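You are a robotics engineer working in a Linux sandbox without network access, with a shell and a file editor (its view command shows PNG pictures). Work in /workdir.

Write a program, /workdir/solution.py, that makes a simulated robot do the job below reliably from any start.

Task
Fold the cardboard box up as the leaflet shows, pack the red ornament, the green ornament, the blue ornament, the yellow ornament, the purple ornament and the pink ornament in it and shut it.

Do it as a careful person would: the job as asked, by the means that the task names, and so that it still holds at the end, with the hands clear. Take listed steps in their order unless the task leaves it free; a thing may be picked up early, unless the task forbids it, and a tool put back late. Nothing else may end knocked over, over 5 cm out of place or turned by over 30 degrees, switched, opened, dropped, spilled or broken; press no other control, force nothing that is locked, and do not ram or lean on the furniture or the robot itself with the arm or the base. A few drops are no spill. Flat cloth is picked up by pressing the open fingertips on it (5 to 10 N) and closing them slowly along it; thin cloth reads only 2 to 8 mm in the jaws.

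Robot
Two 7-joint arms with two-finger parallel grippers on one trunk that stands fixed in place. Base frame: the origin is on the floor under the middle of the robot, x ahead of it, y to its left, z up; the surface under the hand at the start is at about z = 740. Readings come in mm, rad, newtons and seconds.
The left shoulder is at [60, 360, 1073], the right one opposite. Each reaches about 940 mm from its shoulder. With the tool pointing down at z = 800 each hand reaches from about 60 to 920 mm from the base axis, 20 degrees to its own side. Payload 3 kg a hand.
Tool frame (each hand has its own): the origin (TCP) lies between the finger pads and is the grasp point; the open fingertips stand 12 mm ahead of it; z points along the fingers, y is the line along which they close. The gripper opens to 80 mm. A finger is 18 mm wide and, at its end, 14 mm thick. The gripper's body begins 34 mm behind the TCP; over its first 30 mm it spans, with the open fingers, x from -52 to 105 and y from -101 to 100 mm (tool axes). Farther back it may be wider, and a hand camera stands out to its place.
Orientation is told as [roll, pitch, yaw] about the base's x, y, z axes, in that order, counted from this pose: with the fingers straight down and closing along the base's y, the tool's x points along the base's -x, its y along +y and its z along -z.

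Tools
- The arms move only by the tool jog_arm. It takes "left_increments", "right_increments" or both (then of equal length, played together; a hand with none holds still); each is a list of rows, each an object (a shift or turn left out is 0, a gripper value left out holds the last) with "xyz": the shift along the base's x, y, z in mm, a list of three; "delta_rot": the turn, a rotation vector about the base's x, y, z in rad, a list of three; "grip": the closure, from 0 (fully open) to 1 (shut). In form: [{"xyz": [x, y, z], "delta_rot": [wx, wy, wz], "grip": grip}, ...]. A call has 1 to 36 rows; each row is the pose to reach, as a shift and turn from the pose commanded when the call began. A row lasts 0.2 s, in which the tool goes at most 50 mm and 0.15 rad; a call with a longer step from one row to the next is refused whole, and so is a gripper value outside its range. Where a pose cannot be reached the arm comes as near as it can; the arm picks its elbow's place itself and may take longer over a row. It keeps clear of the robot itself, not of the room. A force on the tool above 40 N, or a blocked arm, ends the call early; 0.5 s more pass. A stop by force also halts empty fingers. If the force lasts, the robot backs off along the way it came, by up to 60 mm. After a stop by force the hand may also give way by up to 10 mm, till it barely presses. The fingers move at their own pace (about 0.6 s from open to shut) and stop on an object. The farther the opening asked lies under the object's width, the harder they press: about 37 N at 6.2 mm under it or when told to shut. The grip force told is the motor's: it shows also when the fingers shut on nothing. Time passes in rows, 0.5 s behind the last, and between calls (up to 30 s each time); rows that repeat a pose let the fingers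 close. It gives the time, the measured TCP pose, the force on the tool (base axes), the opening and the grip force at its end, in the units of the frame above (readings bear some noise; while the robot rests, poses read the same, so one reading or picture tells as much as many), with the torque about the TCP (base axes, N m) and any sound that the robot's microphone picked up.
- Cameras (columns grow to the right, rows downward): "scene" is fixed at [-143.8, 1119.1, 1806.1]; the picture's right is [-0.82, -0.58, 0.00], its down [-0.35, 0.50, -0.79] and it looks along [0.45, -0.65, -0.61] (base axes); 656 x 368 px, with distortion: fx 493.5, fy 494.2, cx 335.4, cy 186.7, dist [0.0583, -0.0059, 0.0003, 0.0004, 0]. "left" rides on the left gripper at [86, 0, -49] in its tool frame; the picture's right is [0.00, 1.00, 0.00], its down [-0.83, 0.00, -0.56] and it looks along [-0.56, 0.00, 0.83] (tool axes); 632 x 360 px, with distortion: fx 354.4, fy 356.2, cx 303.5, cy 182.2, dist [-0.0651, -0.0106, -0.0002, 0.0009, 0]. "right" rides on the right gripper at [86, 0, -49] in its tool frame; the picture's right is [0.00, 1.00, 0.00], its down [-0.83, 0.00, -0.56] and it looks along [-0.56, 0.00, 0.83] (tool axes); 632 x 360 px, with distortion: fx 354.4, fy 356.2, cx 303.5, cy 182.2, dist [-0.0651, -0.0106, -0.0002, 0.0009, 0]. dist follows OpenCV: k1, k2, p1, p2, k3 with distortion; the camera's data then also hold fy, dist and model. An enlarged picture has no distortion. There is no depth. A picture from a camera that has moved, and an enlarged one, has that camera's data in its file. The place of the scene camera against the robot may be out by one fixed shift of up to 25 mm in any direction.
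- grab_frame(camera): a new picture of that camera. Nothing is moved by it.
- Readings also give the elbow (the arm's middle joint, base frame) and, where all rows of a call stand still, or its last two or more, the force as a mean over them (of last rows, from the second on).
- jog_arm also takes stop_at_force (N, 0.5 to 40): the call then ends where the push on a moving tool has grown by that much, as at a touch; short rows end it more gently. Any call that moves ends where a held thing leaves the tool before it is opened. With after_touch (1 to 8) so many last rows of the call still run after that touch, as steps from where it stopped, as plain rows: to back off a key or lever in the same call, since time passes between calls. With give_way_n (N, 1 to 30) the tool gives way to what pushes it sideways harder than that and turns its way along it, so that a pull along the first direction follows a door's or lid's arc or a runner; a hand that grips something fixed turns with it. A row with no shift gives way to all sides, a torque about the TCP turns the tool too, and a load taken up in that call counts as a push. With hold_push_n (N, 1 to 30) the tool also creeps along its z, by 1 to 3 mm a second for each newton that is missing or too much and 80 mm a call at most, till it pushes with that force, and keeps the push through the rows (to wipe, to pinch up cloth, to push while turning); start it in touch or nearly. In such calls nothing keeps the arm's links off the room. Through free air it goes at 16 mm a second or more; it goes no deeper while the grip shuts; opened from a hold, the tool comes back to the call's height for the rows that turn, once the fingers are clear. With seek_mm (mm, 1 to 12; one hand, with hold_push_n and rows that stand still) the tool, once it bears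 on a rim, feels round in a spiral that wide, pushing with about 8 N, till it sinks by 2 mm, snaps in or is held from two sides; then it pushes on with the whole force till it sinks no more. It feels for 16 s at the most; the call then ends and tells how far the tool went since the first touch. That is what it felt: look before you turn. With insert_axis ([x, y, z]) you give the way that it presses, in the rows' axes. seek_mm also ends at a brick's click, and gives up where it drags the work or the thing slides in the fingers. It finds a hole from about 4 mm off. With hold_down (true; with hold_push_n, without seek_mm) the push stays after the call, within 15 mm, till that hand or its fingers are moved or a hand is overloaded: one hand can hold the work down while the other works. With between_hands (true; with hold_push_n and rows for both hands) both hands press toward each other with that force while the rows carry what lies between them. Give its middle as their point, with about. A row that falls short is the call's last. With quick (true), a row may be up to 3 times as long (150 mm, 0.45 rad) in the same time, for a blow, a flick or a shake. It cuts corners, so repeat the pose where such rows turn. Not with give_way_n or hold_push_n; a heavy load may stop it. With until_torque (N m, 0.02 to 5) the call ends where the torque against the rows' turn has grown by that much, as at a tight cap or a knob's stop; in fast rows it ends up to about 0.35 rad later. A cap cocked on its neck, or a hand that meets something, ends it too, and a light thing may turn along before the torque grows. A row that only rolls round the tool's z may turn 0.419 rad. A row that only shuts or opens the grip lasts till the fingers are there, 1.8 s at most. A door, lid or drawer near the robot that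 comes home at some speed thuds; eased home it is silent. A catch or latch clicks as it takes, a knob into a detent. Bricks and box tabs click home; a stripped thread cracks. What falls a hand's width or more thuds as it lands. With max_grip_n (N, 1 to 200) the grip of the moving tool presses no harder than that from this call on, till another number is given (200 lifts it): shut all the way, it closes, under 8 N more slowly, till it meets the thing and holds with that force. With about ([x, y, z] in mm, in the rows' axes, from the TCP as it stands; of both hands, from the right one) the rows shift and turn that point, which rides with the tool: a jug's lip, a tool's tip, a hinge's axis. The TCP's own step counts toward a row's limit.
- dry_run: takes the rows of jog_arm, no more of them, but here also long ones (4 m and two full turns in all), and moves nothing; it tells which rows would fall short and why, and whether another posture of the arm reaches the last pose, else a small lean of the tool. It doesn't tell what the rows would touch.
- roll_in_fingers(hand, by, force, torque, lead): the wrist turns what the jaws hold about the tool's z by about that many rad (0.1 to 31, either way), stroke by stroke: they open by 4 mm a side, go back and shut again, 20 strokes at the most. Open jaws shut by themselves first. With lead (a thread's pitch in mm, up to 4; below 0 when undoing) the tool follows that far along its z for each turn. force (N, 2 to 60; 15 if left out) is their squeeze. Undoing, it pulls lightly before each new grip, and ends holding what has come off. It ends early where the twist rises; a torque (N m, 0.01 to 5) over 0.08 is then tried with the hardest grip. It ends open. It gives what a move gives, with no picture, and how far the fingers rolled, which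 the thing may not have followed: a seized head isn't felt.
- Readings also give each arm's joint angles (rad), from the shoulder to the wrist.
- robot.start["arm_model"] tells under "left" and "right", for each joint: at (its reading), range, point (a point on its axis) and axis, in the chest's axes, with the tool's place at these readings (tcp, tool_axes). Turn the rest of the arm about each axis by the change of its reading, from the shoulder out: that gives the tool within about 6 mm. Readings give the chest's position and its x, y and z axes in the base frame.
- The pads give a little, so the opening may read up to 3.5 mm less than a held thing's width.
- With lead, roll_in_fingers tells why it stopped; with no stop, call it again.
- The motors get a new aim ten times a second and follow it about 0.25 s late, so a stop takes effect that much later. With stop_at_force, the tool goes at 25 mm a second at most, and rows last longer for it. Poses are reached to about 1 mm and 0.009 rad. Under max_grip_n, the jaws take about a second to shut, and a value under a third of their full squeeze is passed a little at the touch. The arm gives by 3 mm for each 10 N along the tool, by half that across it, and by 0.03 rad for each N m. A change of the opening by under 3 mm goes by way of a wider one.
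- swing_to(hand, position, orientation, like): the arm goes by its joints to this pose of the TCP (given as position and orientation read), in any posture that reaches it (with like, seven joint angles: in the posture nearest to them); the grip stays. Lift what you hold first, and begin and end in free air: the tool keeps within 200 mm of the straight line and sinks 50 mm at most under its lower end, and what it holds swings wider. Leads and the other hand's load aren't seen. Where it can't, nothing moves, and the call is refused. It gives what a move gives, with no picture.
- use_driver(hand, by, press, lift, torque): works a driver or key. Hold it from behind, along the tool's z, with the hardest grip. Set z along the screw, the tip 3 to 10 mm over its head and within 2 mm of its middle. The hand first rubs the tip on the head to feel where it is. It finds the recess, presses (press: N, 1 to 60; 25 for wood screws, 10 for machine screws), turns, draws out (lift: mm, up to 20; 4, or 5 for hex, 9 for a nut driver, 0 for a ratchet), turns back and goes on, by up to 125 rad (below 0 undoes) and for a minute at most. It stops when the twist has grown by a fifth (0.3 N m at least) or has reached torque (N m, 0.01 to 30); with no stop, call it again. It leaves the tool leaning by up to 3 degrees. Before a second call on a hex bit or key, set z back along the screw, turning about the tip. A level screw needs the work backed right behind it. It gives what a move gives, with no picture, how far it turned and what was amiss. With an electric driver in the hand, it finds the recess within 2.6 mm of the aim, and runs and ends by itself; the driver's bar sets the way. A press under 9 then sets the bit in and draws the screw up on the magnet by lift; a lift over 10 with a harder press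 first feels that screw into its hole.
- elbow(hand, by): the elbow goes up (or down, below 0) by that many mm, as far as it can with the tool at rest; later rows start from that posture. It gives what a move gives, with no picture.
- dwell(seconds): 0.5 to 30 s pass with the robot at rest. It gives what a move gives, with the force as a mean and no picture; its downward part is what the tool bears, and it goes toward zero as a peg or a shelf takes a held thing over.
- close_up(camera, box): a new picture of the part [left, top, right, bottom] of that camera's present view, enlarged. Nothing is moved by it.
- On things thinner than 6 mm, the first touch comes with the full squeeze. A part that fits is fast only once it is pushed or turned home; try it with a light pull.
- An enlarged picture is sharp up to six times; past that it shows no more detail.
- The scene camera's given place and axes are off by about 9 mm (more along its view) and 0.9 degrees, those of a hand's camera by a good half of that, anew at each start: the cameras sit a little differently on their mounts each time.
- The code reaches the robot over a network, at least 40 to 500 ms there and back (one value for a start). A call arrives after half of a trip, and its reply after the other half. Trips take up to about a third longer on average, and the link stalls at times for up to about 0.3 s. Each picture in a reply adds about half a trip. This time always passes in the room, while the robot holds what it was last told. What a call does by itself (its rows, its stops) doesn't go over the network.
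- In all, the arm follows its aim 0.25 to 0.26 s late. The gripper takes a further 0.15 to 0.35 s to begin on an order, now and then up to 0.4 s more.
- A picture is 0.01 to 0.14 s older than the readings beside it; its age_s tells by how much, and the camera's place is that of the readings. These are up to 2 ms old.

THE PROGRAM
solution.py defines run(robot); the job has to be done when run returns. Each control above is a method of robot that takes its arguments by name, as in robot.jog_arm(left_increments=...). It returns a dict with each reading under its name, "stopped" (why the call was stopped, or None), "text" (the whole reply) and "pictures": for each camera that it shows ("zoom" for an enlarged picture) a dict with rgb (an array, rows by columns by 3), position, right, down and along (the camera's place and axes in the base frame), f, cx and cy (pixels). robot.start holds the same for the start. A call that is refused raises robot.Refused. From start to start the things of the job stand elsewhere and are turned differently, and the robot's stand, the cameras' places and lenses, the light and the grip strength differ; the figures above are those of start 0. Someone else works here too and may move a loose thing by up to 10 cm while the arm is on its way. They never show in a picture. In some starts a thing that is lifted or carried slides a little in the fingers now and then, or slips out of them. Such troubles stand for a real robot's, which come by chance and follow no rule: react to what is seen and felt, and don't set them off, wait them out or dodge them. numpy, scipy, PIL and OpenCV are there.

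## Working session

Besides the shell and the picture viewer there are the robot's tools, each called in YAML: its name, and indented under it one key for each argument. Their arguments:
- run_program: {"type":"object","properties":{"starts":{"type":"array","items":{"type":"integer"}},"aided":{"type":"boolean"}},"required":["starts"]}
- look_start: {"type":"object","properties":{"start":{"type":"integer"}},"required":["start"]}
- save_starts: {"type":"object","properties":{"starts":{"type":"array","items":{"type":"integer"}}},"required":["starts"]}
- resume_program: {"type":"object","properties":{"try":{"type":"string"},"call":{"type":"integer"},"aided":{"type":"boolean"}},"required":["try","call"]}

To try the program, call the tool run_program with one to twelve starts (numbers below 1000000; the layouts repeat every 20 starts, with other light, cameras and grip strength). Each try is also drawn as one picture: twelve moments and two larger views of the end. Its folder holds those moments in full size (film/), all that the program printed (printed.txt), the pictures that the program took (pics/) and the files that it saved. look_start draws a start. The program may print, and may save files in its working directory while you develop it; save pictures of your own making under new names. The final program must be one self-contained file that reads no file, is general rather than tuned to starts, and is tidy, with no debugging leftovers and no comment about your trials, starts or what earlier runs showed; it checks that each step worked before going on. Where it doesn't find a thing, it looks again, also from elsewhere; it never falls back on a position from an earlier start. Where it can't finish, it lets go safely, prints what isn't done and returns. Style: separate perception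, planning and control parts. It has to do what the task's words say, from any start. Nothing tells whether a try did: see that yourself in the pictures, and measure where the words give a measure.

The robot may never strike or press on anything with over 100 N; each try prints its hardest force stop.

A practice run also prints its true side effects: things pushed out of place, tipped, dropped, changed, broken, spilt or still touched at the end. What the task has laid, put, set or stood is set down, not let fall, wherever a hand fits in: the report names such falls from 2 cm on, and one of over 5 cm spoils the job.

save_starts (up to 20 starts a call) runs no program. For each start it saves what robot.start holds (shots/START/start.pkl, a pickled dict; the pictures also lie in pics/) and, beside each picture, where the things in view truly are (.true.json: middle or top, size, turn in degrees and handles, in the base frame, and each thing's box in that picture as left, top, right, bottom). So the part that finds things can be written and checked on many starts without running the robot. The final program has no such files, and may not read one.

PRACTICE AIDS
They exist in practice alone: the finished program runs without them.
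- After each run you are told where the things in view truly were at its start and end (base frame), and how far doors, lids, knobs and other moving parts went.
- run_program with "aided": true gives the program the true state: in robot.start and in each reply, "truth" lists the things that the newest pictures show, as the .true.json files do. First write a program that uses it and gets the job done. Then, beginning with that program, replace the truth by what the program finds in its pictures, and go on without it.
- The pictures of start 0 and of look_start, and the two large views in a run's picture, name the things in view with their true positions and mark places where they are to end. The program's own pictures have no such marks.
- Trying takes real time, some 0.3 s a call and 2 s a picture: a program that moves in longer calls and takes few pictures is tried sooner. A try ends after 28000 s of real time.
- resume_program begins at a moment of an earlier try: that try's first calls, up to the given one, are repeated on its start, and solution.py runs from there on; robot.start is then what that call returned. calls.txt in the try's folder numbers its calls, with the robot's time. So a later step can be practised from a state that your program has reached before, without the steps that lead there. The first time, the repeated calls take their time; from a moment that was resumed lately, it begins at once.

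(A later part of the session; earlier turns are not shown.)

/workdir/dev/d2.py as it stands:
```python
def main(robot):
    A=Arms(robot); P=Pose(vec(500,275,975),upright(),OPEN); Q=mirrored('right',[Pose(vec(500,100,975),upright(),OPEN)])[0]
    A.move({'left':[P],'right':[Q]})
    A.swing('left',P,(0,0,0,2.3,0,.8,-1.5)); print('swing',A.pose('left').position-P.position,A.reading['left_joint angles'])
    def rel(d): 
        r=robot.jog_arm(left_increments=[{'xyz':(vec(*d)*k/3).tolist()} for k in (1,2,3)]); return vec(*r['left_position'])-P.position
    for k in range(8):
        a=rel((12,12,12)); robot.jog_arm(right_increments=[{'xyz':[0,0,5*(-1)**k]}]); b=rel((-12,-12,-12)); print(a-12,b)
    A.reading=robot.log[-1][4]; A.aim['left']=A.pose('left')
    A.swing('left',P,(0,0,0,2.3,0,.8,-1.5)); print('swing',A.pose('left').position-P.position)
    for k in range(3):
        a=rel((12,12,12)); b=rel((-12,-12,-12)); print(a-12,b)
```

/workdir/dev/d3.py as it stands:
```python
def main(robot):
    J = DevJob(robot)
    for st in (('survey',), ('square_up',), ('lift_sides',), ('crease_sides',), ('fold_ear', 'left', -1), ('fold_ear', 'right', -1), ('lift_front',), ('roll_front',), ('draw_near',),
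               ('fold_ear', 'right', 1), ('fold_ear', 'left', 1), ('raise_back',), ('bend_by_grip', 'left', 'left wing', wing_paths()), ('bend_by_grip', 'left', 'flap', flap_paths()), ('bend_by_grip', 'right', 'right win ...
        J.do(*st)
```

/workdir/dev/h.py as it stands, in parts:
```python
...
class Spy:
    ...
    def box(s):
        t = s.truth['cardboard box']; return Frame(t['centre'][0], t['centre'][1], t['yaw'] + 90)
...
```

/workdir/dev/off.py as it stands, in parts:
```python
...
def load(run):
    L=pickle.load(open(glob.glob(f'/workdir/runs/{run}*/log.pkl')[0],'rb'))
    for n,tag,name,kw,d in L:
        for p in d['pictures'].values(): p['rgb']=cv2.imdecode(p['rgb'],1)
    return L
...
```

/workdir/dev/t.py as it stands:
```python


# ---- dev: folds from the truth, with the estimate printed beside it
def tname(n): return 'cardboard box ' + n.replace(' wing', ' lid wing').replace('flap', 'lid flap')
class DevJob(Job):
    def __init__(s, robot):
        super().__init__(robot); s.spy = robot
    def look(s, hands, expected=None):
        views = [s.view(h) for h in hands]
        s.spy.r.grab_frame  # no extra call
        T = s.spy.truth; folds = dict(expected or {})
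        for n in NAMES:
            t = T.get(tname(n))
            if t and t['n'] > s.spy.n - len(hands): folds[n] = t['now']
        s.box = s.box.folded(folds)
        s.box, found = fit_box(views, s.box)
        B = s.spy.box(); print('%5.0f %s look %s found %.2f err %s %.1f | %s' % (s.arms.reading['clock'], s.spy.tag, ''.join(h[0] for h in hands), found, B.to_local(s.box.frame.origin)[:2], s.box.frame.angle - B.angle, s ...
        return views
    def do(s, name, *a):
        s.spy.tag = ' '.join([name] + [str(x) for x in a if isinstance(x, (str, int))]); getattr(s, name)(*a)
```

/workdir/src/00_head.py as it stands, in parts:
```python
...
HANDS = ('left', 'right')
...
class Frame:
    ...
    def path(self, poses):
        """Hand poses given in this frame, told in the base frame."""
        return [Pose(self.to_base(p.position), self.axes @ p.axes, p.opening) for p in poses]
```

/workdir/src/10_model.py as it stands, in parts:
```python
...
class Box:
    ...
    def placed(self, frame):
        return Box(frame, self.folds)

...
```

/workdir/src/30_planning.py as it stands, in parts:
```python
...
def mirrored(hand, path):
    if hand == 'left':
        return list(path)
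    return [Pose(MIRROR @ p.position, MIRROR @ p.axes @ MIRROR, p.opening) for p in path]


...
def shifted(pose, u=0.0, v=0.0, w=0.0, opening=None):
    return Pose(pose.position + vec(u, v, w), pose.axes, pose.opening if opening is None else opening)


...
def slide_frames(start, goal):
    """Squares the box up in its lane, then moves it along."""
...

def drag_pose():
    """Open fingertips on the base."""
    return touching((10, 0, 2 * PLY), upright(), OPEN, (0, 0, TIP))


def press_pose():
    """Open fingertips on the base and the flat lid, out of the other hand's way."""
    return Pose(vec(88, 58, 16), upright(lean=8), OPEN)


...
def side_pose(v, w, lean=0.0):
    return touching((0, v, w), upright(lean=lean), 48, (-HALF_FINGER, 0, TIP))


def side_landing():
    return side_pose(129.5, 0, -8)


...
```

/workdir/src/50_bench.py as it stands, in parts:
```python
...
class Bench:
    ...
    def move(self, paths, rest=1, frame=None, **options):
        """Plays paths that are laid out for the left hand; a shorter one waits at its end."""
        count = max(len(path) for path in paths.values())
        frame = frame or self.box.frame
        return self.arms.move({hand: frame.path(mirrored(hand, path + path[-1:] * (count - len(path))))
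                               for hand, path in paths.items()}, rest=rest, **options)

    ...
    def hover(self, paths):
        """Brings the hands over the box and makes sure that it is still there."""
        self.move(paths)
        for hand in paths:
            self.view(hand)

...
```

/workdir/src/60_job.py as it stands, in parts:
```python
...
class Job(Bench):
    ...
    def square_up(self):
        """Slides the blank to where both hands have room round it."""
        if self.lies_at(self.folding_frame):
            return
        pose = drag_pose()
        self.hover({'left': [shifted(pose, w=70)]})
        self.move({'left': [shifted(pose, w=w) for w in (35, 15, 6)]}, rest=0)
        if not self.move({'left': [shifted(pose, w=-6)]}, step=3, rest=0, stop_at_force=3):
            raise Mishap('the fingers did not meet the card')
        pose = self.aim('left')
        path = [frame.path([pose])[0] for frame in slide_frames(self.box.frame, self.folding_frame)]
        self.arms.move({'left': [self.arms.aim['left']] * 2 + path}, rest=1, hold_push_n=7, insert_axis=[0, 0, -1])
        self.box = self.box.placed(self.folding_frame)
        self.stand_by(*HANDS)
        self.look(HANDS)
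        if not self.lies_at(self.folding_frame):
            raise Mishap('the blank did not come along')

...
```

run_program:
  starts: [2,5,1]
  aided: true

```text
start 2: the program ran to its end; ended at 28 s after 18 calls; force stops 0; side effects: none; picture: runs/063_start2/film.png
truly, at the start (base frame, mm): cardboard box middle [386.0, 134.0, 741.0], turned -72.0 degrees; red ornament middle [334.0, -52.0, 754.0], turned -90.0 degrees; cardboard box inside top [388.0, 135.0, 743.0], turned -72.0 degrees; green ornament middle [334.0, -128.0, 754.0], turned -73.0 degrees; blue ornament middle [410.0, -52.0, 754.0], turned -56.0 degrees; yellow ornament middle [410.0, -128.0, 754.0], turned -39.0 degrees; purple ornament middle [486.0, -52.0, 754.0], turned -22.0 degrees; pink ornament middle [486.0, -128.0, 754.0], turned -5.0 degrees; folded red t-shirt middle [613.0, -272.0, 770.0], turned -89.0 degrees; folded red t-shirt middle [607.0, -268.0, 750.0], turned -91.0 degrees; cardboard box lid middle [550.0, 187.0, 741.0], turned to 0.0 degrees (shut 90.0, open 0.0); cardboard box right lid wing middle [582.0, 96.0, 741.0], turned to 0.0 degrees (shut 90.0, open 0.0); cardboard box back wall middle [470.0, 162.0, 741.0], turned to -0.0 degrees (shut 90.0, open 0.0); blue t-shirt middle [377.0, -310.0, 766.0]; cardboard box right back ear middle [502.0, 61.0, 741.0], turned to 0.0 degrees (shut 90.0, open 0.0); cardboard box lid flap middle [625.0, 211.0, 741.0], turned to 0.0 degrees (shut 90.0, open 0.0)
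truly, at the end (base frame, mm): cardboard box middle [393.0, 140.0, 742.0], turned -74.0 degrees; red ornament middle [334.0, -52.0, 754.0], turned -90.0 degrees; cardboard box inside top [395.0, 141.0, 743.0], turned -74.0 degrees; green ornament middle [334.0, -128.0, 754.0], turned -73.0 degrees; blue ornament middle [410.0, -52.0, 754.0], turned -56.0 degrees; yellow ornament middle [410.0, -128.0, 754.0], turned -39.0 degrees; purple ornament middle [486.0, -52.0, 754.0], turned -22.0 degrees; pink ornament middle [486.0, -128.0, 754.0], turned -5.0 degrees; cardboard box right side middle [422.0, 38.0, 742.0], turned to 0.1 degrees (shut 90.0, open 0.0); cardboard box left back ear middle [448.0, 266.0, 742.0], turned to 0.1 degrees (shut 90.0, open 0.0); cardboard box left side middle [364.0, 242.0, 742.0], turned to 0.1 degrees (shut 90.0, open 0.0); cardboard box right front ear middle [335.0, 14.0, 742.0], turned to 0.0 degrees (shut 90.0, open 0.0); cardboard box right back ear middle [507.0, 62.0, 742.0], turned to 0.1 degrees (shut 90.0, open 0.0); drying board middle [410.0, -90.0, 743.0], turned -90.0 degrees; cardboard box left lid wing middle [534.0, 281.0, 742.0], turned to 0.0 degrees (shut 90.0, open 0.0); cardboard box back wall middle [478.0, 164.0, 742.0], turned to 0.0 degrees (shut 90.0, open 0.0)
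truly, parts that move: cardboard box lid turns from 90 (shut) to 0 (open) degrees: 0 at the start, 0 to 0 on the way, 0 at the end; cardboard box right lid wing turns from 90 (shut) to 0 (open) degrees: 0 at the start, 0 to 0 on the way, 0 at the end; cardboard box back wall turns from 90 (shut) to 0 (open) degrees: -0 at the start, -0 to -0 on the way, 0 at the end; cardboard box right back ear turns from 90 (shut) to 0 (open) degrees: 0 at the start, 0 to 0.1 on the way, 0.1 at the end; cardboard box lid flap turns from 90 (shut) to 0 (open) degrees: 0 at the start, 0 to 0 on the way, 0 at the end; cardboard box front wall turns from 90 (shut) to 0 (open) degrees: -0 at the start, -0 to -0 on the way, 0 at the end; cardboard box wall top turns from 90 (shut) to 0 (open) degrees: -0 at the start, -0 to -0 on the way, -0 at the end; cardboard box inner wall turns from 90 (shut) to 0 (open) degrees: 0 at the start, 0 to 0 on the way, -0 at the end
   27 square_up look lr found 0.17 err [4.3 4.9] -5.5 | 
TROUBLE the blank did not come along

start 5: the program ran to its end; ended at 27 s after 18 calls; force stops 0; side effects: none; picture: runs/063_start5/film.png
truly, at the start (base frame, mm): cardboard box middle [609.0, 150.0, 741.0], turned -77.0 degrees; red ornament middle [462.0, -34.0, 754.0], turned -96.0 degrees; cardboard box inside top [611.0, 150.0, 743.0], turned -77.0 degrees; green ornament middle [454.0, -109.0, 754.0], turned -79.0 degrees; blue ornament middle [538.0, -41.0, 754.0], turned -62.0 degrees; yellow ornament middle [530.0, -117.0, 754.0], turned -45.0 degrees; purple ornament middle [613.0, -49.0, 754.0], turned -28.0 degrees; pink ornament middle [606.0, -125.0, 754.0], turned -11.0 degrees; blue t-shirt middle [577.0, -310.0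, 766.0]; grey tray middle [568.0, -310.0, 760.0], turned 90.0 degrees; folded red t-shirt middle [813.0, -272.0, 770.0], turned -89.0 degrees; cardboard box left side middle [585.0, 253.0, 741.0], turned to 0.0 degrees (shut 90.0, open 0.0); green t-shirt middle [601.0, 434.0, 766.0]; folded red t-shirt middle [807.0, -268.0, 750.0], turned -91.0 degrees; cardboard box left front ear middle [497.0, 232.0, 741.0], turned to 0.0 degrees (shut 90.0, open 0.0); cardboard box left back ear middle [671.0, 273.0, 741.0], turned to 0.0 degrees (shut 90.0, open 0.0)
truly, at the end (base frame, mm): cardboard box middle [598.0, 154.0, 741.0], turned -78.0 degrees; red ornament middle [462.0, -34.0, 754.0], turned -96.0 degrees; cardboard box inside top [599.0, 154.0, 743.0], turned -78.0 degrees; green ornament middle [454.0, -109.0, 754.0], turned -79.0 degrees; blue ornament middle [538.0, -41.0, 754.0], turned -62.0 degrees; yellow ornament middle [530.0, -117.0, 754.0], turned -45.0 degrees; purple ornament middle [613.0, -49.0, 754.0], turned -28.0 degrees; pink ornament middle [606.0, -125.0, 754.0], turned -11.0 degrees; cardboard box right side middle [619.0, 50.0, 742.0], turned to 0.1 degrees (shut 90.0, open 0.0); cardboard box left side middle [576.0, 258.0, 742.0], turned to 0.1 degrees (shut 90.0, open 0.0); cardboard box left back ear middle [663.0, 275.0, 742.0], turned to 0.1 degrees (shut 90.0, open 0.0); cardboard box right front ear middle [531.0, 32.0, 742.0], turned to 0.0 degrees (shut 90.0, open 0.0); cardboard box right back ear middle [705.0, 68.0, 742.0], turned to 0.2 degrees (shut 90.0, open 0.0); green t-shirt middle [601.0, 434.0, 766.0]; cardboard box left front ear middle [488.0, 239.0, 742.0], turned to 0.0 degrees (shut 90.0, open 0.0); drying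 board middle [534.0, -79.0, 743.0], turned -96.0 degrees
truly, parts that move: cardboard box left side turns from 90 (shut) to 0 (open) degrees: 0 at the start, 0 to 0.1 on the way, 0.1 at the end; cardboard box left front ear turns from 90 (shut) to 0 (open) degrees: 0 at the start, 0 to 0 on the way, 0 at the end; cardboard box left back ear turns from 90 (shut) to 0 (open) degrees: 0 at the start, 0 to 0.1 on the way, 0.1 at the end; cardboard box right front ear turns from 90 (shut) to 0 (open) degrees: 0 at the start, 0 to 0 on the way, 0 at the end; cardboard box right side turns from 90 (shut) to 0 (open) degrees: 0 at the start, 0 to 0.1 on the way, 0.1 at the end; cardboard box right back ear turns from 90 (shut) to 0 (open) degrees: 0 at the start, 0 to 0.2 on the way, 0.2 at the end; cardboard box back wall turns from 90 (shut) to 0 (open) degrees: -0 at the start, -0 to -0 on the way, 0 at the end; cardboard box left lid wing turns from 90 (shut) to 0 (open) degrees: 0 at the start, 0 to 0 on the way, 0 at the end
   26 square_up look lr found 0.88 err [-0.5  0.3] -0.4 | 
TROUBLE the blank did not come along

start 1: the program ran to its end; ended at 25 s after 18 calls; force stops 0; side effects: none; picture: runs/063_start1/film.png
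truly, at the start (base frame, mm): cardboard box middle [458.0, 119.0, 741.0], turned -102.0 degrees; red ornament middle [376.0, -87.0, 754.0], turned -87.0 degrees; cardboard box inside top [460.0, 119.0, 743.0], turned -102.0 degrees; green ornament middle [380.0, -163.0, 754.0], turned -70.0 degrees; blue ornament middle [452.0, -83.0, 754.0], turned -53.0 degrees; yellow ornament middle [456.0, -159.0, 754.0], turned -36.0 degrees; purple ornament middle [528.0, -79.0, 754.0], turned -19.0 degrees; pink ornament middle [532.0, -155.0, 754.0], turned -2.0 degrees; folded red t-shirt middle [663.0, -322.0, 770.0], turned -89.0 degrees; folded red t-shirt middle [657.0, -318.0, 750.0], turned -91.0 degrees; blue t-shirt middle [427.0, -360.0, 766.0]; drying board middle [454.0, -121.0, 743.0], turned -87.0 degrees; grey tray middle [418.0, -360.0, 760.0], turned 90.0 degrees; cardboard box left back ear middle [566.0, 205.0, 741.0], turned to 0.0 degrees (shut 90.0, open 0.0); cardboard box left lid wing middle [649.0, 177.0, 741.0], turned to 0.0 degrees (shut 90.0, open 0.0); cardboard box right lid wing middle [609.0, -11.0, 741.0], turned to 0.0 degrees (shut 90.0, open 0.0)
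truly, at the end (base frame, mm): cardboard box middle [458.0, 115.0, 742.0], turned -101.0 degrees; red ornament middle [376.0, -87.0, 754.0], turned -87.0 degrees; cardboard box inside top [460.0, 114.0, 743.0], turned -101.0 degrees; green ornament middle [380.0, -163.0, 754.0], turned -70.0 degrees; blue ornament middle [452.0, -83.0, 754.0], turned -53.0 degrees; yellow ornament middle [456.0, -159.0, 754.0], turned -36.0 degrees; purple ornament middle [528.0, -79.0, 754.0], turned -19.0 degrees; pink ornament middle [532.0, -155.0, 754.0], turned -2.0 degrees; cardboard box left side middle [478.0, 219.0, 742.0], turned to 0.1 degrees (shut 90.0, open 0.0); cardboard box right side middle [438.0, 10.0, 742.0], turned to 0.0 degrees (shut 90.0, open 0.0); cardboard box right back ear middle [525.0, -6.0, 742.0], turned to 0.0 degrees (shut 90.0, open 0.0); cardboard box left front ear middle [389.0, 235.0, 742.0], turned to 0.0 degrees (shut 90.0, open 0.0); cardboard box left back ear middle [564.0, 202.0, 742.0], turned to 0.0 degrees (shut 90.0, open 0.0); drying board middle [454.0, -121.0, 743.0], turned -87.0 degrees; green t-shirt middle [451.0, 384.0, 766.0]; cardboard box back wall middle [545.0, 98.0, 742.0], turned to 0.0 degrees (shut 90.0, open 0.0)
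truly, parts that move: cardboard box left back ear turns from 90 (shut) to 0 (open) degrees: 0 at the start, 0 to 0 on the way, 0 at the end; cardboard box left lid wing turns from 90 (shut) to 0 (open) degrees: 0 at the start, 0 to 0 on the way, 0 at the end; cardboard box right lid wing turns from 90 (shut) to 0 (open) degrees: 0 at the start, 0 to 0 on the way, 0 at the end; cardboard box right back ear turns from 90 (shut) to 0 (open) degrees: 0 at the start, 0 to 0 on the way, 0 at the end; cardboard box left front ear turns from 90 (shut) to 0 (open) degrees: 0 at the start, 0 to 0 on the way, 0 at the end; cardboard box right side turns from 90 (shut) to 0 (open) degrees: 0 at the start, 0 to 0 on the way, 0 at the end; cardboard box left side turns from 90 (shut) to 0 (open) degrees: 0 at the start, 0 to 0.1 on the way, 0.1 at the end; cardboard box right front ear turns from 90 (shut) to 0 (open) degrees: 0 at the start, 0 to 0 on the way, 0 at the end
   25 square_up look lr found 0.98 err [-0.5 -0.5] 0.1 | 
TROUBLE the blank did not come along
```

```bash
cd /workdir && python3 - <<'E'
exec(open('/workdir/dev/off.py').read())
for r in ('063_start1','063_start2'):
  for n,tag,name,kw,d in load(r):
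    if n>8 and 'left_position' in d: print(n,name,len(kw.get('left_increments',[])),d['clock'],d['left_position'],np.degrees(d['left_orientation']),d['left_wrist_force'],d['left_wrist_torque'],d['left_opening'])
  print([l[4]['text'] for l in load(r) if 'hold_push_n' in l[3]][0][-700:])
E
```

```text
9 jog_arm 6 11.6 [467.4, 117.5, 824.4] [   0.11   -0.11 -101.99] [-0.3, 0.3, 0.1] [-0.04, 0.01, 0.01] 79.9
11 jog_arm 3 13.1 [466.8, 117.2, 760.1] [   0.11   -0.11 -101.99] [-0.3, -0.1, 0.0] [-0.03, -0.02, 0.01] 79.9
12 jog_arm 4 14.4 [466.2, 117.3, 755.3] [   0.     -0.11 -101.99] [-0.4, 0.2, -0.1] [0.02, -0.01, 0.0] 79.9
13 jog_arm 9 16.9 [467.1, 109.1, 755.2] [  0.    0.  -90.3] [1.0, 1.4, 7.5] [-0.01, 0.11, -0.05] 79.9
14 jog_arm 7 19.8 [476.3, 233.8, 971.2] [  0.    0.  -90.3] [-0.1, -0.2, -0.1] [0.01, -0.01, -0.01] 79.9
15 swing_to 0 23.5 [476.4, 233.6, 975.2] [  0.11  -0.23 -90.13] [-0.7, 0.4, -0.4] [0.01, 0.04, -0.02] 79.9
16 swing_to 0 24.7 [476.0, 234.6, 975.4] [  0.11  -0.23 -90.13] [0.0, 0.6, 0.6] [-0.01, 0.02, 0.01] 79.9
76]
left_wrist_force: [1.0, 1.4, 7.5]
left_wrist_torque: [-0.01, 0.11, -0.05]
left_opening: 79.9
left_grasp_force: 0.0
left_joint angles: [0.555, 0.478, -0.002, 2.423, 0.005, 0.239, -1.026]
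left_elbow: [246.1, 244.8, 1316.8]
right_position: [484.0, -10.6, 974.4]
right_orientation: [-0.002, 0.003, 1.574]
right_wrist_force: [-0.2, 0.0, 0.6]
right_wrist_torque: [0.0, 0.02, 0.02]
right_opening: 80.1
right_grasp_force: 0.1
right_joint angles: [0.353, 0.131, 0.342, 2.178, -0.065, 0.843, -0.84]
right_elbow: [159.2, -294.0, 1374.7]
left joints allow a turn about the tool's z of: [3.491, -1.92]
chest position: [-0.2, -0.1, 1073.0]
chest axes: [[1.0, 0.0, 0.0001], [0.0, 1.0, 0.0], [-0.0001, 0.0, 1.0]]
9 jog_arm 6 13.6 [394.2, 139.7, 826.5] [ -0.11  -0.06 -72.19] [-0.9, -0.3, -0.5] [0.0, -0.02, 0.0] 80.1
11 jog_arm 3 15.5 [396.3, 139.1, 762.4] [  0.    -0.17 -72.31] [0.8, -0.7, 0.1] [-0.01, 0.0, -0.01] 80.1
12 jog_arm 4 17.1 [397.1, 139.0, 755.4] [  0.    -0.06 -72.19] [0.0, 0.3, 1.1] [0.04, -0.02, 0.01] 80.1
13 jog_arm 13 20.5 [409.5, 147.3, 755.2] [  0.     0.11 -90.01] [-2.5, -0.6, 6.8] [-0.04, -0.06, -0.05] 79.5
14 jog_arm 7 22.7 [418.0, 274.7, 972.3] [  0.     0.   -90.01] [0.0, 0.0, -0.4] [0.04, 0.0, 0.0] 80.0
15 swing_to 0 25.3 [420.5, 272.5, 974.5] [  0.11  -0.11 -89.84] [-0.6, 0.4, -0.5] [0.01, -0.02, -0.01] 80.0
16 swing_to 0 26.7 [420.6, 272.5, 974.6] [ -0.11  -0.17 -89.78] [-0.4, 0.0, -0.2] [0.03, 0.02, -0.02] 80.0
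]
left_wrist_force: [-2.5, -0.6, 6.8]
left_wrist_torque: [-0.04, -0.06, -0.05]
left_opening: 79.5
left_grasp_force: 0.0
left_joint angles: [0.593, 0.387, -0.028, 2.639, 0.082, 0.115, -1.084]
left_elbow: [224.3, 247.9, 1337.2]
right_position: [411.3, 7.5, 975.6]
right_orientation: [0.001, -0.002, 1.567]
right_wrist_force: [0.4, 0.3, 0.3]
right_wrist_torque: [0.01, -0.03, -0.03]
right_opening: 80.1
right_grasp_force: 0.0
right_joint angles: [0.457, 0.01, 0.351, 2.323, -0.003, 0.808, -0.757]
right_elbow: [120.5, -299.6, 1389.1]
left joints allow a turn about the tool's z of: [3.491, -1.92]
chest position: [-0.2, 0.1, 1073.0]
chest axes: [[1.0, 0.0, 0.0001], [0.0, 1.0, 0.0], [-0.0001, 0.0, 1.0]]
```

```bash
cd /workdir && python3 - <<'E'
s=open('src/30_planning.py').read()
a=s.index('def drag_pose'); b=s.index('def press_pose')
s=s[:a]+s[b:]
s=s.replace('''def side_landing():''','''def drag_pose():
    """Fingertips that bear lightly on the flat side."""
    return side_pose(106, 0.3, -8)


def side_landing():''')
open('src/30_planning.py','w').write(s)
s=open('src/60_job.py').read()
a=s.index("        self.hover({'left': [shifted(pose, w=70)]})"); b=s.index("        self.box = self.box.placed(self.folding_frame)")
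s=s[:a]+"""        self.hover({hand: [shifted(pose, w=90)] for hand in HANDS})
        self.move({hand: [shifted(pose, w=w) for w in (50, 20, 10)] for hand in HANDS}, rest=0)
        frames = [self.box.frame] * 3 + slide_frames(self.box.frame, self.folding_frame)
        self.arms.move({hand: [frame.path(mirrored(hand, [pose]))[0] for frame in frames] for hand in HANDS}, step=5, rest=1)
"""+s[b:]
open('src/60_job.py','w').write(s)
E
./mk2 dev/t.py dev/d3.py
```

```text
(no output)
```

run_program:
  starts: [2,5]
  aided: true

```text
start 2: the program ran to its end; ended at 27 s after 18 calls; force stops 0; side effects: none; picture: runs/064_start2/film.png
truly, at the start (base frame, mm): cardboard box middle [386.0, 134.0, 741.0], turned -72.0 degrees; red ornament middle [334.0, -52.0, 754.0], turned -90.0 degrees; cardboard box inside top [388.0, 135.0, 743.0], turned -72.0 degrees; green ornament middle [334.0, -128.0, 754.0], turned -73.0 degrees; blue ornament middle [410.0, -52.0, 754.0], turned -56.0 degrees; yellow ornament middle [410.0, -128.0, 754.0], turned -39.0 degrees; purple ornament middle [486.0, -52.0, 754.0], turned -22.0 degrees; pink ornament middle [486.0, -128.0, 754.0], turned -5.0 degrees; folded red t-shirt middle [613.0, -272.0, 770.0], turned -89.0 degrees; folded red t-shirt middle [607.0, -268.0, 750.0], turned -91.0 degrees; cardboard box lid middle [550.0, 187.0, 741.0], turned to 0.0 degrees (shut 90.0, open 0.0); cardboard box right lid wing middle [582.0, 96.0, 741.0], turned to 0.0 degrees (shut 90.0, open 0.0); cardboard box back wall middle [470.0, 162.0, 741.0], turned to -0.0 degrees (shut 90.0, open 0.0); blue t-shirt middle [377.0, -310.0, 766.0]; cardboard box right back ear middle [502.0, 61.0, 741.0], turned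 to 0.0 degrees (shut 90.0, open 0.0); cardboard box lid flap middle [625.0, 211.0, 741.0], turned to 0.0 degrees (shut 90.0, open 0.0)
truly, at the end (base frame, mm): cardboard box middle [398.0, 147.0, 742.0], turned -85.0 degrees; red ornament middle [334.0, -52.0, 754.0], turned -90.0 degrees; cardboard box inside top [399.0, 147.0, 743.0], turned -85.0 degrees; green ornament middle [334.0, -128.0, 754.0], turned -73.0 degrees; blue ornament middle [410.0, -52.0, 754.0], turned -56.0 degrees; yellow ornament middle [410.0, -128.0, 754.0], turned -39.0 degrees; purple ornament middle [486.0, -52.0, 754.0], turned -22.0 degrees; pink ornament middle [486.0, -128.0, 754.0], turned -5.0 degrees; cardboard box right side middle [406.0, 41.0, 742.0], turned to -0.0 degrees (shut 90.0, open 0.0); cardboard box left side middle [389.0, 253.0, 742.0], turned to -0.0 degrees (shut 90.0, open 0.0); cardboard box left back ear middle [477.0, 259.0, 742.0], turned to 0.4 degrees (shut 90.0, open 0.0); cardboard box right back ear middle [494.0, 48.0, 742.0], turned to 0.3 degrees (shut 90.0, open 0.0); cardboard box right front ear middle [317.0, 34.0, 742.0], turned to 0.1 degrees (shut 90.0, open 0.0); drying board middle [410.0, -90.0, 743.0], turned -90.0 degrees; cardboard box left front ear middle [299.0, 245.0, 742.0], turned to 0.3 degrees (shut 90.0, open 0.0); green t-shirt middle [401.0, 434.0, 766.0]
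truly, parts that move: cardboard box lid turns from 90 (shut) to 0 (open) degrees: 0 at the start, 0 to 0 on the way, 0 at the end; cardboard box right lid wing turns from 90 (shut) to 0 (open) degrees: 0 at the start, 0 to 0 on the way, 0 at the end; cardboard box back wall turns from 90 (shut) to 0 (open) degrees: -0 at the start, -0 to -0 on the way, -0 at the end; cardboard box right back ear turns from 90 (shut) to 0 (open) degrees: 0 at the start, 0 to 0.3 on the way, 0.3 at the end; cardboard box lid flap turns from 90 (shut) to 0 (open) degrees: 0 at the start, 0 to 0 on the way, 0 at the end; cardboard box front wall turns from 90 (shut) to 0 (open) degrees: -0 at the start, -0 to 0.1 on the way, 0.1 at the end; cardboard box wall top turns from 90 (shut) to 0 (open) degrees: -0 at the start, -0 to -0 on the way, -0 at the end; cardboard box inner wall turns from 90 (shut) to 0 (open) degrees: 0 at the start, 0 to 0 on the way, 0 at the end
   26 square_up look lr found 1.00 err [0.7 0.4] -0.3 | 
TROUBLE the blank did not come along

start 5: the program ran to its end; ended at 26 s after 18 calls; force stops 0; side effects: none; picture: runs/064_start5/film.png
truly, at the start (base frame, mm): cardboard box middle [609.0, 150.0, 741.0], turned -77.0 degrees; red ornament middle [462.0, -34.0, 754.0], turned -96.0 degrees; cardboard box inside top [611.0, 150.0, 743.0], turned -77.0 degrees; green ornament middle [454.0, -109.0, 754.0], turned -79.0 degrees; blue ornament middle [538.0, -41.0, 754.0], turned -62.0 degrees; yellow ornament middle [530.0, -117.0, 754.0], turned -45.0 degrees; purple ornament middle [613.0, -49.0, 754.0], turned -28.0 degrees; pink ornament middle [606.0, -125.0, 754.0], turned -11.0 degrees; blue t-shirt middle [577.0,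 -310.0, 766.0]; grey tray middle [568.0, -310.0, 760.0], turned 90.0 degrees; folded red t-shirt middle [813.0, -272.0, 770.0], turned -89.0 degrees; cardboard box left side middle [585.0, 253.0, 741.0], turned to 0.0 degrees (shut 90.0, open 0.0); green t-shirt middle [601.0, 434.0, 766.0]; folded red t-shirt middle [807.0, -268.0, 750.0], turned -91.0 degrees; cardboard box left front ear middle [497.0, 232.0, 741.0], turned to 0.0 degrees (shut 90.0, open 0.0); cardboard box left back ear middle [671.0, 273.0, 741.0], turned to 0.0 degrees (shut 90.0, open 0.0)
truly, at the end (base frame, mm): cardboard box middle [589.0, 154.0, 742.0], turned -85.0 degrees; red ornament middle [462.0, -34.0, 754.0], turned -96.0 degrees; cardboard box inside top [591.0, 154.0, 743.0], turned -85.0 degrees; green ornament middle [454.0, -109.0, 754.0], turned -79.0 degrees; blue ornament middle [538.0, -41.0, 754.0], turned -62.0 degrees; yellow ornament middle [530.0, -117.0, 754.0], turned -45.0 degrees; purple ornament middle [613.0, -49.0, 754.0], turned -28.0 degrees; pink ornament middle [606.0, -125.0, 754.0], turned -11.0 degrees; cardboard box right side middle [599.0, 48.0, 741.0], turned to 0.0 degrees (shut 90.0, open 0.0); cardboard box left side middle [580.0, 259.0, 742.0], turned to -0.1 degrees (shut 90.0, open 0.0); cardboard box left back ear middle [667.0, 267.0, 742.0], turned to 0.3 degrees (shut 90.0, open 0.0); cardboard box right back ear middle [686.0, 56.0, 742.0], turned to 0.3 degrees (shut 90.0, open 0.0); cardboard box right front ear middle [509.0, 40.0, 742.0], turned to 0.1 degrees (shut 90.0, open 0.0); green t-shirt middle [601.0, 434.0, 766.0]; cardboard box left front ear middle [490.0, 251.0, 742.0], turned to 0.2 degrees (shut 90.0, open 0.0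); drying board middle [534.0, -79.0, 743.0], turned -96.0 degrees
truly, parts that move: cardboard box left side turns from 90 (shut) to 0 (open) degrees: 0 at the start, -0.1 to 0 on the way, -0.1 at the end; cardboard box left front ear turns from 90 (shut) to 0 (open) degrees: 0 at the start, 0 to 0.2 on the way, 0.2 at the end; cardboard box left back ear turns from 90 (shut) to 0 (open) degrees: 0 at the start, 0 to 0.3 on the way, 0.3 at the end; cardboard box right front ear turns from 90 (shut) to 0 (open) degrees: 0 at the start, 0 to 0.1 on the way, 0.1 at the end; cardboard box right side turns from 90 (shut) to 0 (open) degrees: 0 at the start, 0 to 0 on the way, 0 at the end; cardboard box right back ear turns from 90 (shut) to 0 (open) degrees: 0 at the start, 0 to 0.3 on the way, 0.3 at the end; cardboard box back wall turns from 90 (shut) to 0 (open) degrees: -0 at the start, -0 to -0 on the way, -0 at the end; cardboard box left lid wing turns from 90 (shut) to 0 (open) degrees: 0 at the start, 0 to 0 on the way, 0 at the end
   26 square_up look lr found 0.99 err [0.2 0.2] 0.2 | 
TROUBLE the blank did not come along
```

```bash
cd /workdir && python3 - <<'E'
exec(open('/workdir/dev/off.py').read())
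for r in ('064_start2',):
  for n,tag,name,kw,d in load(r):
    if 8<n<14 and 'left_position' in d: print(n,name,len(kw.get('left_increments',[])),d['clock'],*[(d[h+'_position'],np.degrees(d[h+'_orientation']).round(1),d[h+'_wrist_force']) for h in HANDS])
s=open('src/60_job.py').read()
s=s.replace("""        frames = [self.box.frame] * 3 + slide_frames(self.box.frame, self.folding_frame)
""","""        frames = [self.box.frame] * 4 + slide_frames(self.box.frame, self.folding_frame)
""")
open('src/60_job.py','w').write(s)
s=open('dev/t.py').read()
s=s.replace("getattr(s, name)(*a)","""
        for k in range(3):
            try: return getattr(s, name)(*a)
            except Mishap as e:
                print('MISHAP', s.spy.tag, e)
                if name != 'square_up' or k == 2: raise""").replace("]); \n","])\n")
open('dev/t.py','w').write(s)
E
./mk2 dev/t.py dev/d3.py
```

```text
9 jog_arm 5 13.4 ([351.4, 243.4, 844.7], array([  0. ,   7.9, -72.2]), [-0.9, -0.2, -0.5]) ([420.7, 28.0, 846.1], array([  0. ,   8.1, 107.8]), [0.8, 0.4, 0.5])
12 jog_arm 3 15.7 ([351.7, 242.4, 763.3], array([  0. ,   7.9, -72.2]), [1.0, -0.4, 0.1]) ([421.9, 28.1, 763.9], array([  0. ,   8.1, 107.8]), [-0.8, 0.7, 0.4])
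13 jog_arm 18 20.1 ([399.0, 261.1, 756.1], array([ -0.1,   7.9, -90.2]), [-5.6, 2.2, 10.7]) ([398.6, 35.7, 756.3], array([ 0.,  8., 90.]), [-3.5, -2.0, 9.0])
```

run_program:
  starts: [2,5]
  aided: true

```text
start 2: the program ran to its end; ended at 51 s after 38 calls; force stops 2, the hardest at 40 N; side effects: none; picture: runs/065_start2/film.png
truly, at the start (base frame, mm): cardboard box middle [386.0, 134.0, 741.0], turned -72.0 degrees; red ornament middle [334.0, -52.0, 754.0], turned -90.0 degrees; cardboard box inside top [388.0, 135.0, 743.0], turned -72.0 degrees; green ornament middle [334.0, -128.0, 754.0], turned -73.0 degrees; blue ornament middle [410.0, -52.0, 754.0], turned -56.0 degrees; yellow ornament middle [410.0, -128.0, 754.0], turned -39.0 degrees; purple ornament middle [486.0, -52.0, 754.0], turned -22.0 degrees; pink ornament middle [486.0, -128.0, 754.0], turned -5.0 degrees; folded red t-shirt middle [613.0, -272.0, 770.0], turned -89.0 degrees; folded red t-shirt middle [607.0, -268.0, 750.0], turned -91.0 degrees; cardboard box lid middle [550.0, 187.0, 741.0], turned to 0.0 degrees (shut 90.0, open 0.0); cardboard box right lid wing middle [582.0, 96.0, 741.0], turned to 0.0 degrees (shut 90.0, open 0.0); cardboard box back wall middle [470.0, 162.0, 741.0], turned to -0.0 degrees (shut 90.0, open 0.0); blue t-shirt middle [377.0, -310.0, 766.0]; cardboard box right back ear middle [502.0, 61.0, 741.0], turned to 0.0 degrees (shut 90.0, open 0.0); cardboard box lid flap middle [625.0, 211.0, 741.0], turned to 0.0 degrees (shut 90.0, open 0.0)
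truly, at the end (base frame, mm): cardboard box middle [399.0, 147.0, 742.0], turned -89.0 degrees; red ornament middle [334.0, -52.0, 754.0], turned -90.0 degrees; cardboard box inside top [401.0, 147.0, 743.0], turned -89.0 degrees; green ornament middle [334.0, -128.0, 754.0], turned -73.0 degrees; blue ornament middle [410.0, -52.0, 754.0], turned -56.0 degrees; yellow ornament middle [410.0, -128.0, 754.0], turned -39.0 degrees; purple ornament middle [486.0, -52.0, 754.0], turned -22.0 degrees; cardboard box right side middle [401.0, 40.0, 742.0], turned to -0.0 degrees (shut 90.0, open 0.0); cardboard box left side middle [397.0, 253.0, 742.0], turned to -0.0 degrees (shut 90.0, open 0.0); cardboard box right back ear middle [489.0, 43.0, 742.0], turned to 0.5 degrees (shut 90.0, open 0.0); cardboard box left back ear middle [485.0, 254.0, 742.0], turned to 0.5 degrees (shut 90.0, open 0.0); cardboard box left front ear middle [307.0, 251.0, 742.0], turned to 0.4 degrees (shut 90.0, open 0.0); cardboard box right front ear middle [311.0, 39.0, 742.0], turned to 0.2 degrees (shut 90.0, open 0.0); drying board middle [410.0, -90.0, 743.0], turned -90.0 degrees; green t-shirt middle [401.0, 434.0, 766.0]; cream tray middle [410.0, 435.0, 760.0], turned -90.0 degrees
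truly, parts that move: cardboard box lid turns from 90 (shut) to 0 (open) degrees: 0 at the start, 0 to 0 on the way, 0 at the end; cardboard box right lid wing turns from 90 (shut) to 0 (open) degrees: 0 at the start, 0 to 0 on the way, 0 at the end; cardboard box back wall turns from 90 (shut) to 0 (open) degrees: -0 at the start, -0 to -0 on the way, 0 at the end; cardboard box right back ear turns from 90 (shut) to 0 (open) degrees: 0 at the start, 0 to 0.5 on the way, 0.5 at the end; cardboard box lid flap turns from 90 (shut) to 0 (open) degrees: 0 at the start, 0 to 0 on the way, 0 at the end; cardboard box front wall turns from 90 (shut) to 0 (open) degrees: -0 at the start, -0 to 0.1 on the way, 0.1 at the end; cardboard box wall top turns from 90 (shut) to 0 (open) degrees: -0 at the start, -0 to -0 on the way, -0 at the end; cardboard box inner wall turns from 90 (shut) to 0 (open) degrees: 0 at the start, 0 to 0 on the way, 0 at the end
  # 13 stopped in row 3 (left hand): the force on the tool passed its limit at 40 N (the readings are from after the stop); the commanded pose is now the measured one
MISHAP square_up the arm was stopped: stopped in row 3 (left hand): the force on the tool passed its limit at 40 N (the readings are from after the stop); the commanded pose is now the measured one
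   32 square_up look lr found 0.99 err [1.5 1.1] 0.1 | 
MISHAP square_up the blank did not come along
   44 square_up look lr found 1.00 err [1.1 0.8] 0.3 | 
  # 38 stopped in row 4 (left hand): the force on the tool passed its limit at 40 N (the readings are from after the stop); the commanded pose is now the measured one
MISHAP lift_sides the arm was stopped: stopped in row 4 (left hand): the force on the tool passed its limit at 40 N (the readings are from after the stop); the commanded pose is now the measured one
TROUBLE the arm was stopped: stopped in row 4 (left hand): the force on the tool passed its limit at 40 N (the readings are from after the stop); the commanded pose is now the measured one

start 5: the program ran to its end; ended at 313 s after 179 calls; force stops 0; side effects: ornament box front is still touched; ornament box inner is still touched; picture: runs/065_start5/film.png
truly, at the start (base frame, mm): cardboard box middle [609.0, 150.0, 741.0], turned -77.0 degrees; red ornament middle [462.0, -34.0, 754.0], turned -96.0 degrees; cardboard box inside top [611.0, 150.0, 743.0], turned -77.0 degrees; green ornament middle [454.0, -109.0, 754.0], turned -79.0 degrees; blue ornament middle [538.0, -41.0, 754.0], turned -62.0 degrees; yellow ornament middle [530.0, -117.0, 754.0], turned -45.0 degrees; purple ornament middle [613.0, -49.0, 754.0], turned -28.0 degrees; pink ornament middle [606.0, -125.0, 754.0], turned -11.0 degrees; blue t-shirt middle [577.0, -310.0, 766.0]; grey tray middle [568.0, -310.0, 760.0], turned 90.0 degrees; folded red t-shirt middle [813.0, -272.0, 770.0], turned -89.0 degrees; cardboard box left side middle [585.0, 253.0, 741.0], turned to 0.0 degrees (shut 90.0, open 0.0); green t-shirt middle [601.0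, 434.0, 766.0]; folded red t-shirt middle [807.0, -268.0, 750.0], turned -91.0 degrees; cardboard box left front ear middle [497.0, 232.0, 741.0], turned to 0.0 degrees (shut 90.0, open 0.0); cardboard box left back ear middle [671.0, 273.0, 741.0], turned to 0.0 degrees (shut 90.0, open 0.0)
truly, at the end (base frame, mm): cardboard box middle [505.0, 152.0, 742.0], turned -89.0 degrees; red ornament middle [462.0, -34.0, 754.0], turned -96.0 degrees; cardboard box inside top [507.0, 152.0, 743.0], turned -89.0 degrees; green ornament middle [454.0, -109.0, 754.0], turned -79.0 degrees; blue ornament middle [538.0, -41.0, 754.0], turned -62.0 degrees; yellow ornament middle [530.0, -117.0, 754.0], turned -45.0 degrees; purple ornament middle [613.0, -49.0, 754.0], turned -28.0 degrees; pink ornament middle [606.0, -125.0, 754.0], turned -11.0 degrees; cardboard box left front ear middle [439.0, 214.0, 761.0], turned to 89.5 degrees (shut 90.0, open 0.0); cardboard box inner wall middle [443.0, 152.0, 763.0], turned to 99.3 degrees (shut 90.0, open 0.0); cardboard box front wall middle [436.0, 152.0, 762.0], turned to 89.5 degrees (shut 90.0, open 0.0); cardboard box wall top middle [440.0, 152.0, 782.0], turned to 81.3 degrees (shut 90.0, open 0.0); cardboard box left side middle [504.0, 239.0, 761.0], turned to 89.8 degrees (shut 90.0, open 0.0); cardboard box left back ear middle [569.0, 217.0, 761.0], turned to 94.2 degrees (shut 90.0, open 0.0); cardboard box right side middle [507.0, 66.0, 762.0], turned to 89.6 degrees (shut 90.0, open 0.0); cardboard box back wall middle [589.0, 153.0, 755.0], turned to 43.9 degrees (shut 90.0, open 0.0)
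truly, parts that move: cardboard box left side turns from 90 (shut) to 0 (open) degrees: 0 at the start, 0 to 154.1 on the way, 89.8 at the end; cardboard box left front ear turns from 90 (shut) to 0 (open) degrees: 0 at the start, -47.2 to 155.8 on the way, 89.5 at the end; cardboard box left back ear turns from 90 (shut) to 0 (open) degrees: 0 at the start, -47.7 to 161.9 on the way, 94.2 at the end; cardboard box right front ear turns from 90 (shut) to 0 (open) degrees: 0 at the start, -37.5 to 157 on the way, 89.5 at the end; cardboard box right side turns from 90 (shut) to 0 (open) degrees: 0 at the start, 0 to 151.2 on the way, 89.6 at the end; cardboard box right back ear turns from 90 (shut) to 0 (open) degrees: 0 at the start, -38 to 159.4 on the way, 92.6 at the end; cardboard box back wall turns from 90 (shut) to 0 (open) degrees: -0 at the start, -0 to 43.9 on the way, 43.9 at the end; cardboard box left lid wing turns from 90 (shut) to 0 (open) degrees: 0 at the start, 0 to 99.9 on the way, 51 at the end
   26 square_up look lr found 0.99 err [-0.3  0.6] -0.1 | 
MISHAP square_up the blank did not come along
   36 square_up look lr found 0.99 err [-0.5  0.5] 0.2 | 
   51 lift_sides look lr found 0.80 err [0.2 0.6] 0.3 | ls:28 rs:30
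   70 crease_sides look lr found 1.00 err [-0.6  0.8] 0.3 | lbe:-22 lfe:-21 ls:88 rbe:-16 rfe:-16 rs:87
   98 fold_ear left -1 look l found 1.00 err [-0.2  0.3] 0.3 | lbe:-22 lfe?91 ls:88 rbe:-16 rfe?-16 rs:87
  102 fold_ear right -1 look lr found 0.99 err [0.1 1. ] 0.3 | lbe:-22 lfe:91 ls:88 rbe:-16 rfe:-16 rs:87
  131 fold_ear right -1 look r found 1.00 err [-0.4  0.7] 0.3 | lbe:-22 lfe:91 ls:88 rbe:-16 rfe?92 rs:87
  150 lift_front look r found 0.75 err [-0.9  1.7] -0.4 | fw?16 lbe:-22 lfe:91 ls:88 rbe:-16 rfe?92 rs:87 wt?-1
  # 105 heard: click, click
  180 roll_front look lr found 1.00 err [-0.1  0.4] -0.3 | fw?89 iw:98 lbe:-22 lfe:90 ls:90 rbe:-16 rfe:90 rs:90 wt:81
  192 draw_near look r found 1.00 err [-0.8  1.7] 0.1 | fw:90 iw:100 lbe:-22 lfe:90 ls:90 rbe?-16 rfe:90 rs:90 wt:81
  207 fold_ear right 1 look r found 1.00 err [-1.   1.7] -0.0 | fw:90 iw:100 lbe:-22 lfe:90 ls:90 rbe?93 rfe:90 rs:90 wt:81
  214 fold_ear left 1 look lr found 1.00 err [-0.5  0.9] 0.2 | fw?89 iw?98 lbe:-22 lfe:90 ls:90 rbe:93 rfe:90 rs:90 wt:81
  235 fold_ear left 1 look l found 1.00 err [0.2 0.5] 0.5 | fw:90 iw:99 lbe?94 lfe:90 ls:90 rbe:93 rfe:90 rs:90 wt:81
  253 raise_back look l found 0.89 err [0.4 0.5] 0.8 | fw:90 iw:99 lbe?94 lfe:90 llw?2 ls:90 l?12 rbe:93 rfe:90 rs:90 wt:81
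  269 bend_by_grip left left wing look l found 0.97 err [0.1 0.9] 0.7 | fw:90 iw:99 lbe?94 lfe:90 llw?51 ls:90 l?5 rbe:93 rfe:90 rs:90 wt:81
  285 bend_by_grip left flap look l found 0.85 err [0.3 0.7] 1.3 | fw:90 iw:99 lbe?94 lfe:90 llw?51 ls:90 l?4 lf?54 rbe:93 rfe:90 rs:90 wt:81
  290 bend_by_grip right right wing look lr found 0.86 err [0.  0.7] 0.5 | fw?89 iw?98 lbe:94 lfe?90 llw:51 ls:90 l:2 lf:54 rbe:93 rfe?90 rs:90 wt?81
  313 bend_by_grip right right wing look r found 0.80 err [0.4 1.4] -0.2 | fw:90 iw:99 lbe:94 lfe:90 llw?51 ls:90 l?4 lf?36 rbe?93 rfe:90 rlw?51 rs:90 wt:81
```

```bash
cd /workdir && python3 - <<'E'
exec(open('/workdir/dev/off.py').read())
L=load('065_start2')
for n,tag,name,kw,d in L:
    if (8<n<17 or n>32) and 'left_position' in d: print(n,name,len(kw.get('left_increments',[])),d['clock'],d['left_position'],np.degrees(d['left_orientation']).round(1),d['left_wrist_force'],d['left_wrist_torque'],d['left_joint angles'],d['stopped'] and 'STOP')
for n in (13,38): print([np.round(r['xyz'],1) for r in L[n][3]['left_increments']][:6])
E
```

```text
9 jog_arm 5 13.4 [350.9, 243.5, 844.8] [  0.    8.  -72.1] [0.2, -0.4, 0.1] [-0.01, 0.01, -0.01] [0.571, -0.119, -0.199, 2.927, -0.316, 0.438, -0.592] None
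12 jog_arm 3 15.7 [351.4, 241.9, 763.6] [  0.    8.1 -72.2] [-0.2, 0.0, 1.0] [0.04, -0.02, 0.0] [0.579, 0.248, -0.223, 2.862, -0.419, 0.138, -0.482] None
13 jog_arm 20 17.1 [349.9, 243.6, 756.5] [  0.    8.1 -72.2] [-0.8, -0.9, -0.5] [0.0, 0.01, 0.0] [0.588, 0.279, -0.237, 2.859, -0.431, 0.108, -0.473] STOP
14 jog_arm 3 18.6 [352.0, 243.1, 843.5] [  0.    8.  -72.2] [0.1, 0.4, -0.4] [0.01, 0.02, 0.0] [0.536, -0.11, -0.162, 2.925, -0.304, 0.431, -0.602] None
34 jog_arm 4 46.8 [396.0, 284.4, 842.2] [  0.1   8.3 -88.7] [-0.5, 0.5, -0.3] [0.02, -0.02, 0.01] [1.662, -0.782, -1.609, 2.754, -1.311, 0.972, -0.374] None
37 jog_arm 4 49.3 [396.0, 284.2, 760.6] [  0.1   8.3 -88.7] [0.3, -0.2, 0.4] [-0.01, 0.01, -0.01] [1.962, -0.84, -2.004, 2.669, -1.58, 0.883, -0.213] None
38 jog_arm 4 50.9 [396.1, 283.9, 753.7] [  0.1   8.3 -88.7] [0.3, -0.4, 0.9] [0.03, 0.0, 0.02] [1.981, -0.855, -2.028, 2.66, -1.602, 0.883, -0.199] STOP
[array([ 0.,  0., -5.]), array([  0.,   0., -10.]), array([  0.,   0., -10.]), array([  0.,   0., -10.]), array([  0.,   0., -10.]), array([  2.1,   1.4, -10. ])]
[array([ 0.,  0., -3.]), array([ 0.,  0., -6.]), array([ 0.,  0., -9.]), array([ 0.,  0., -9.])]
```

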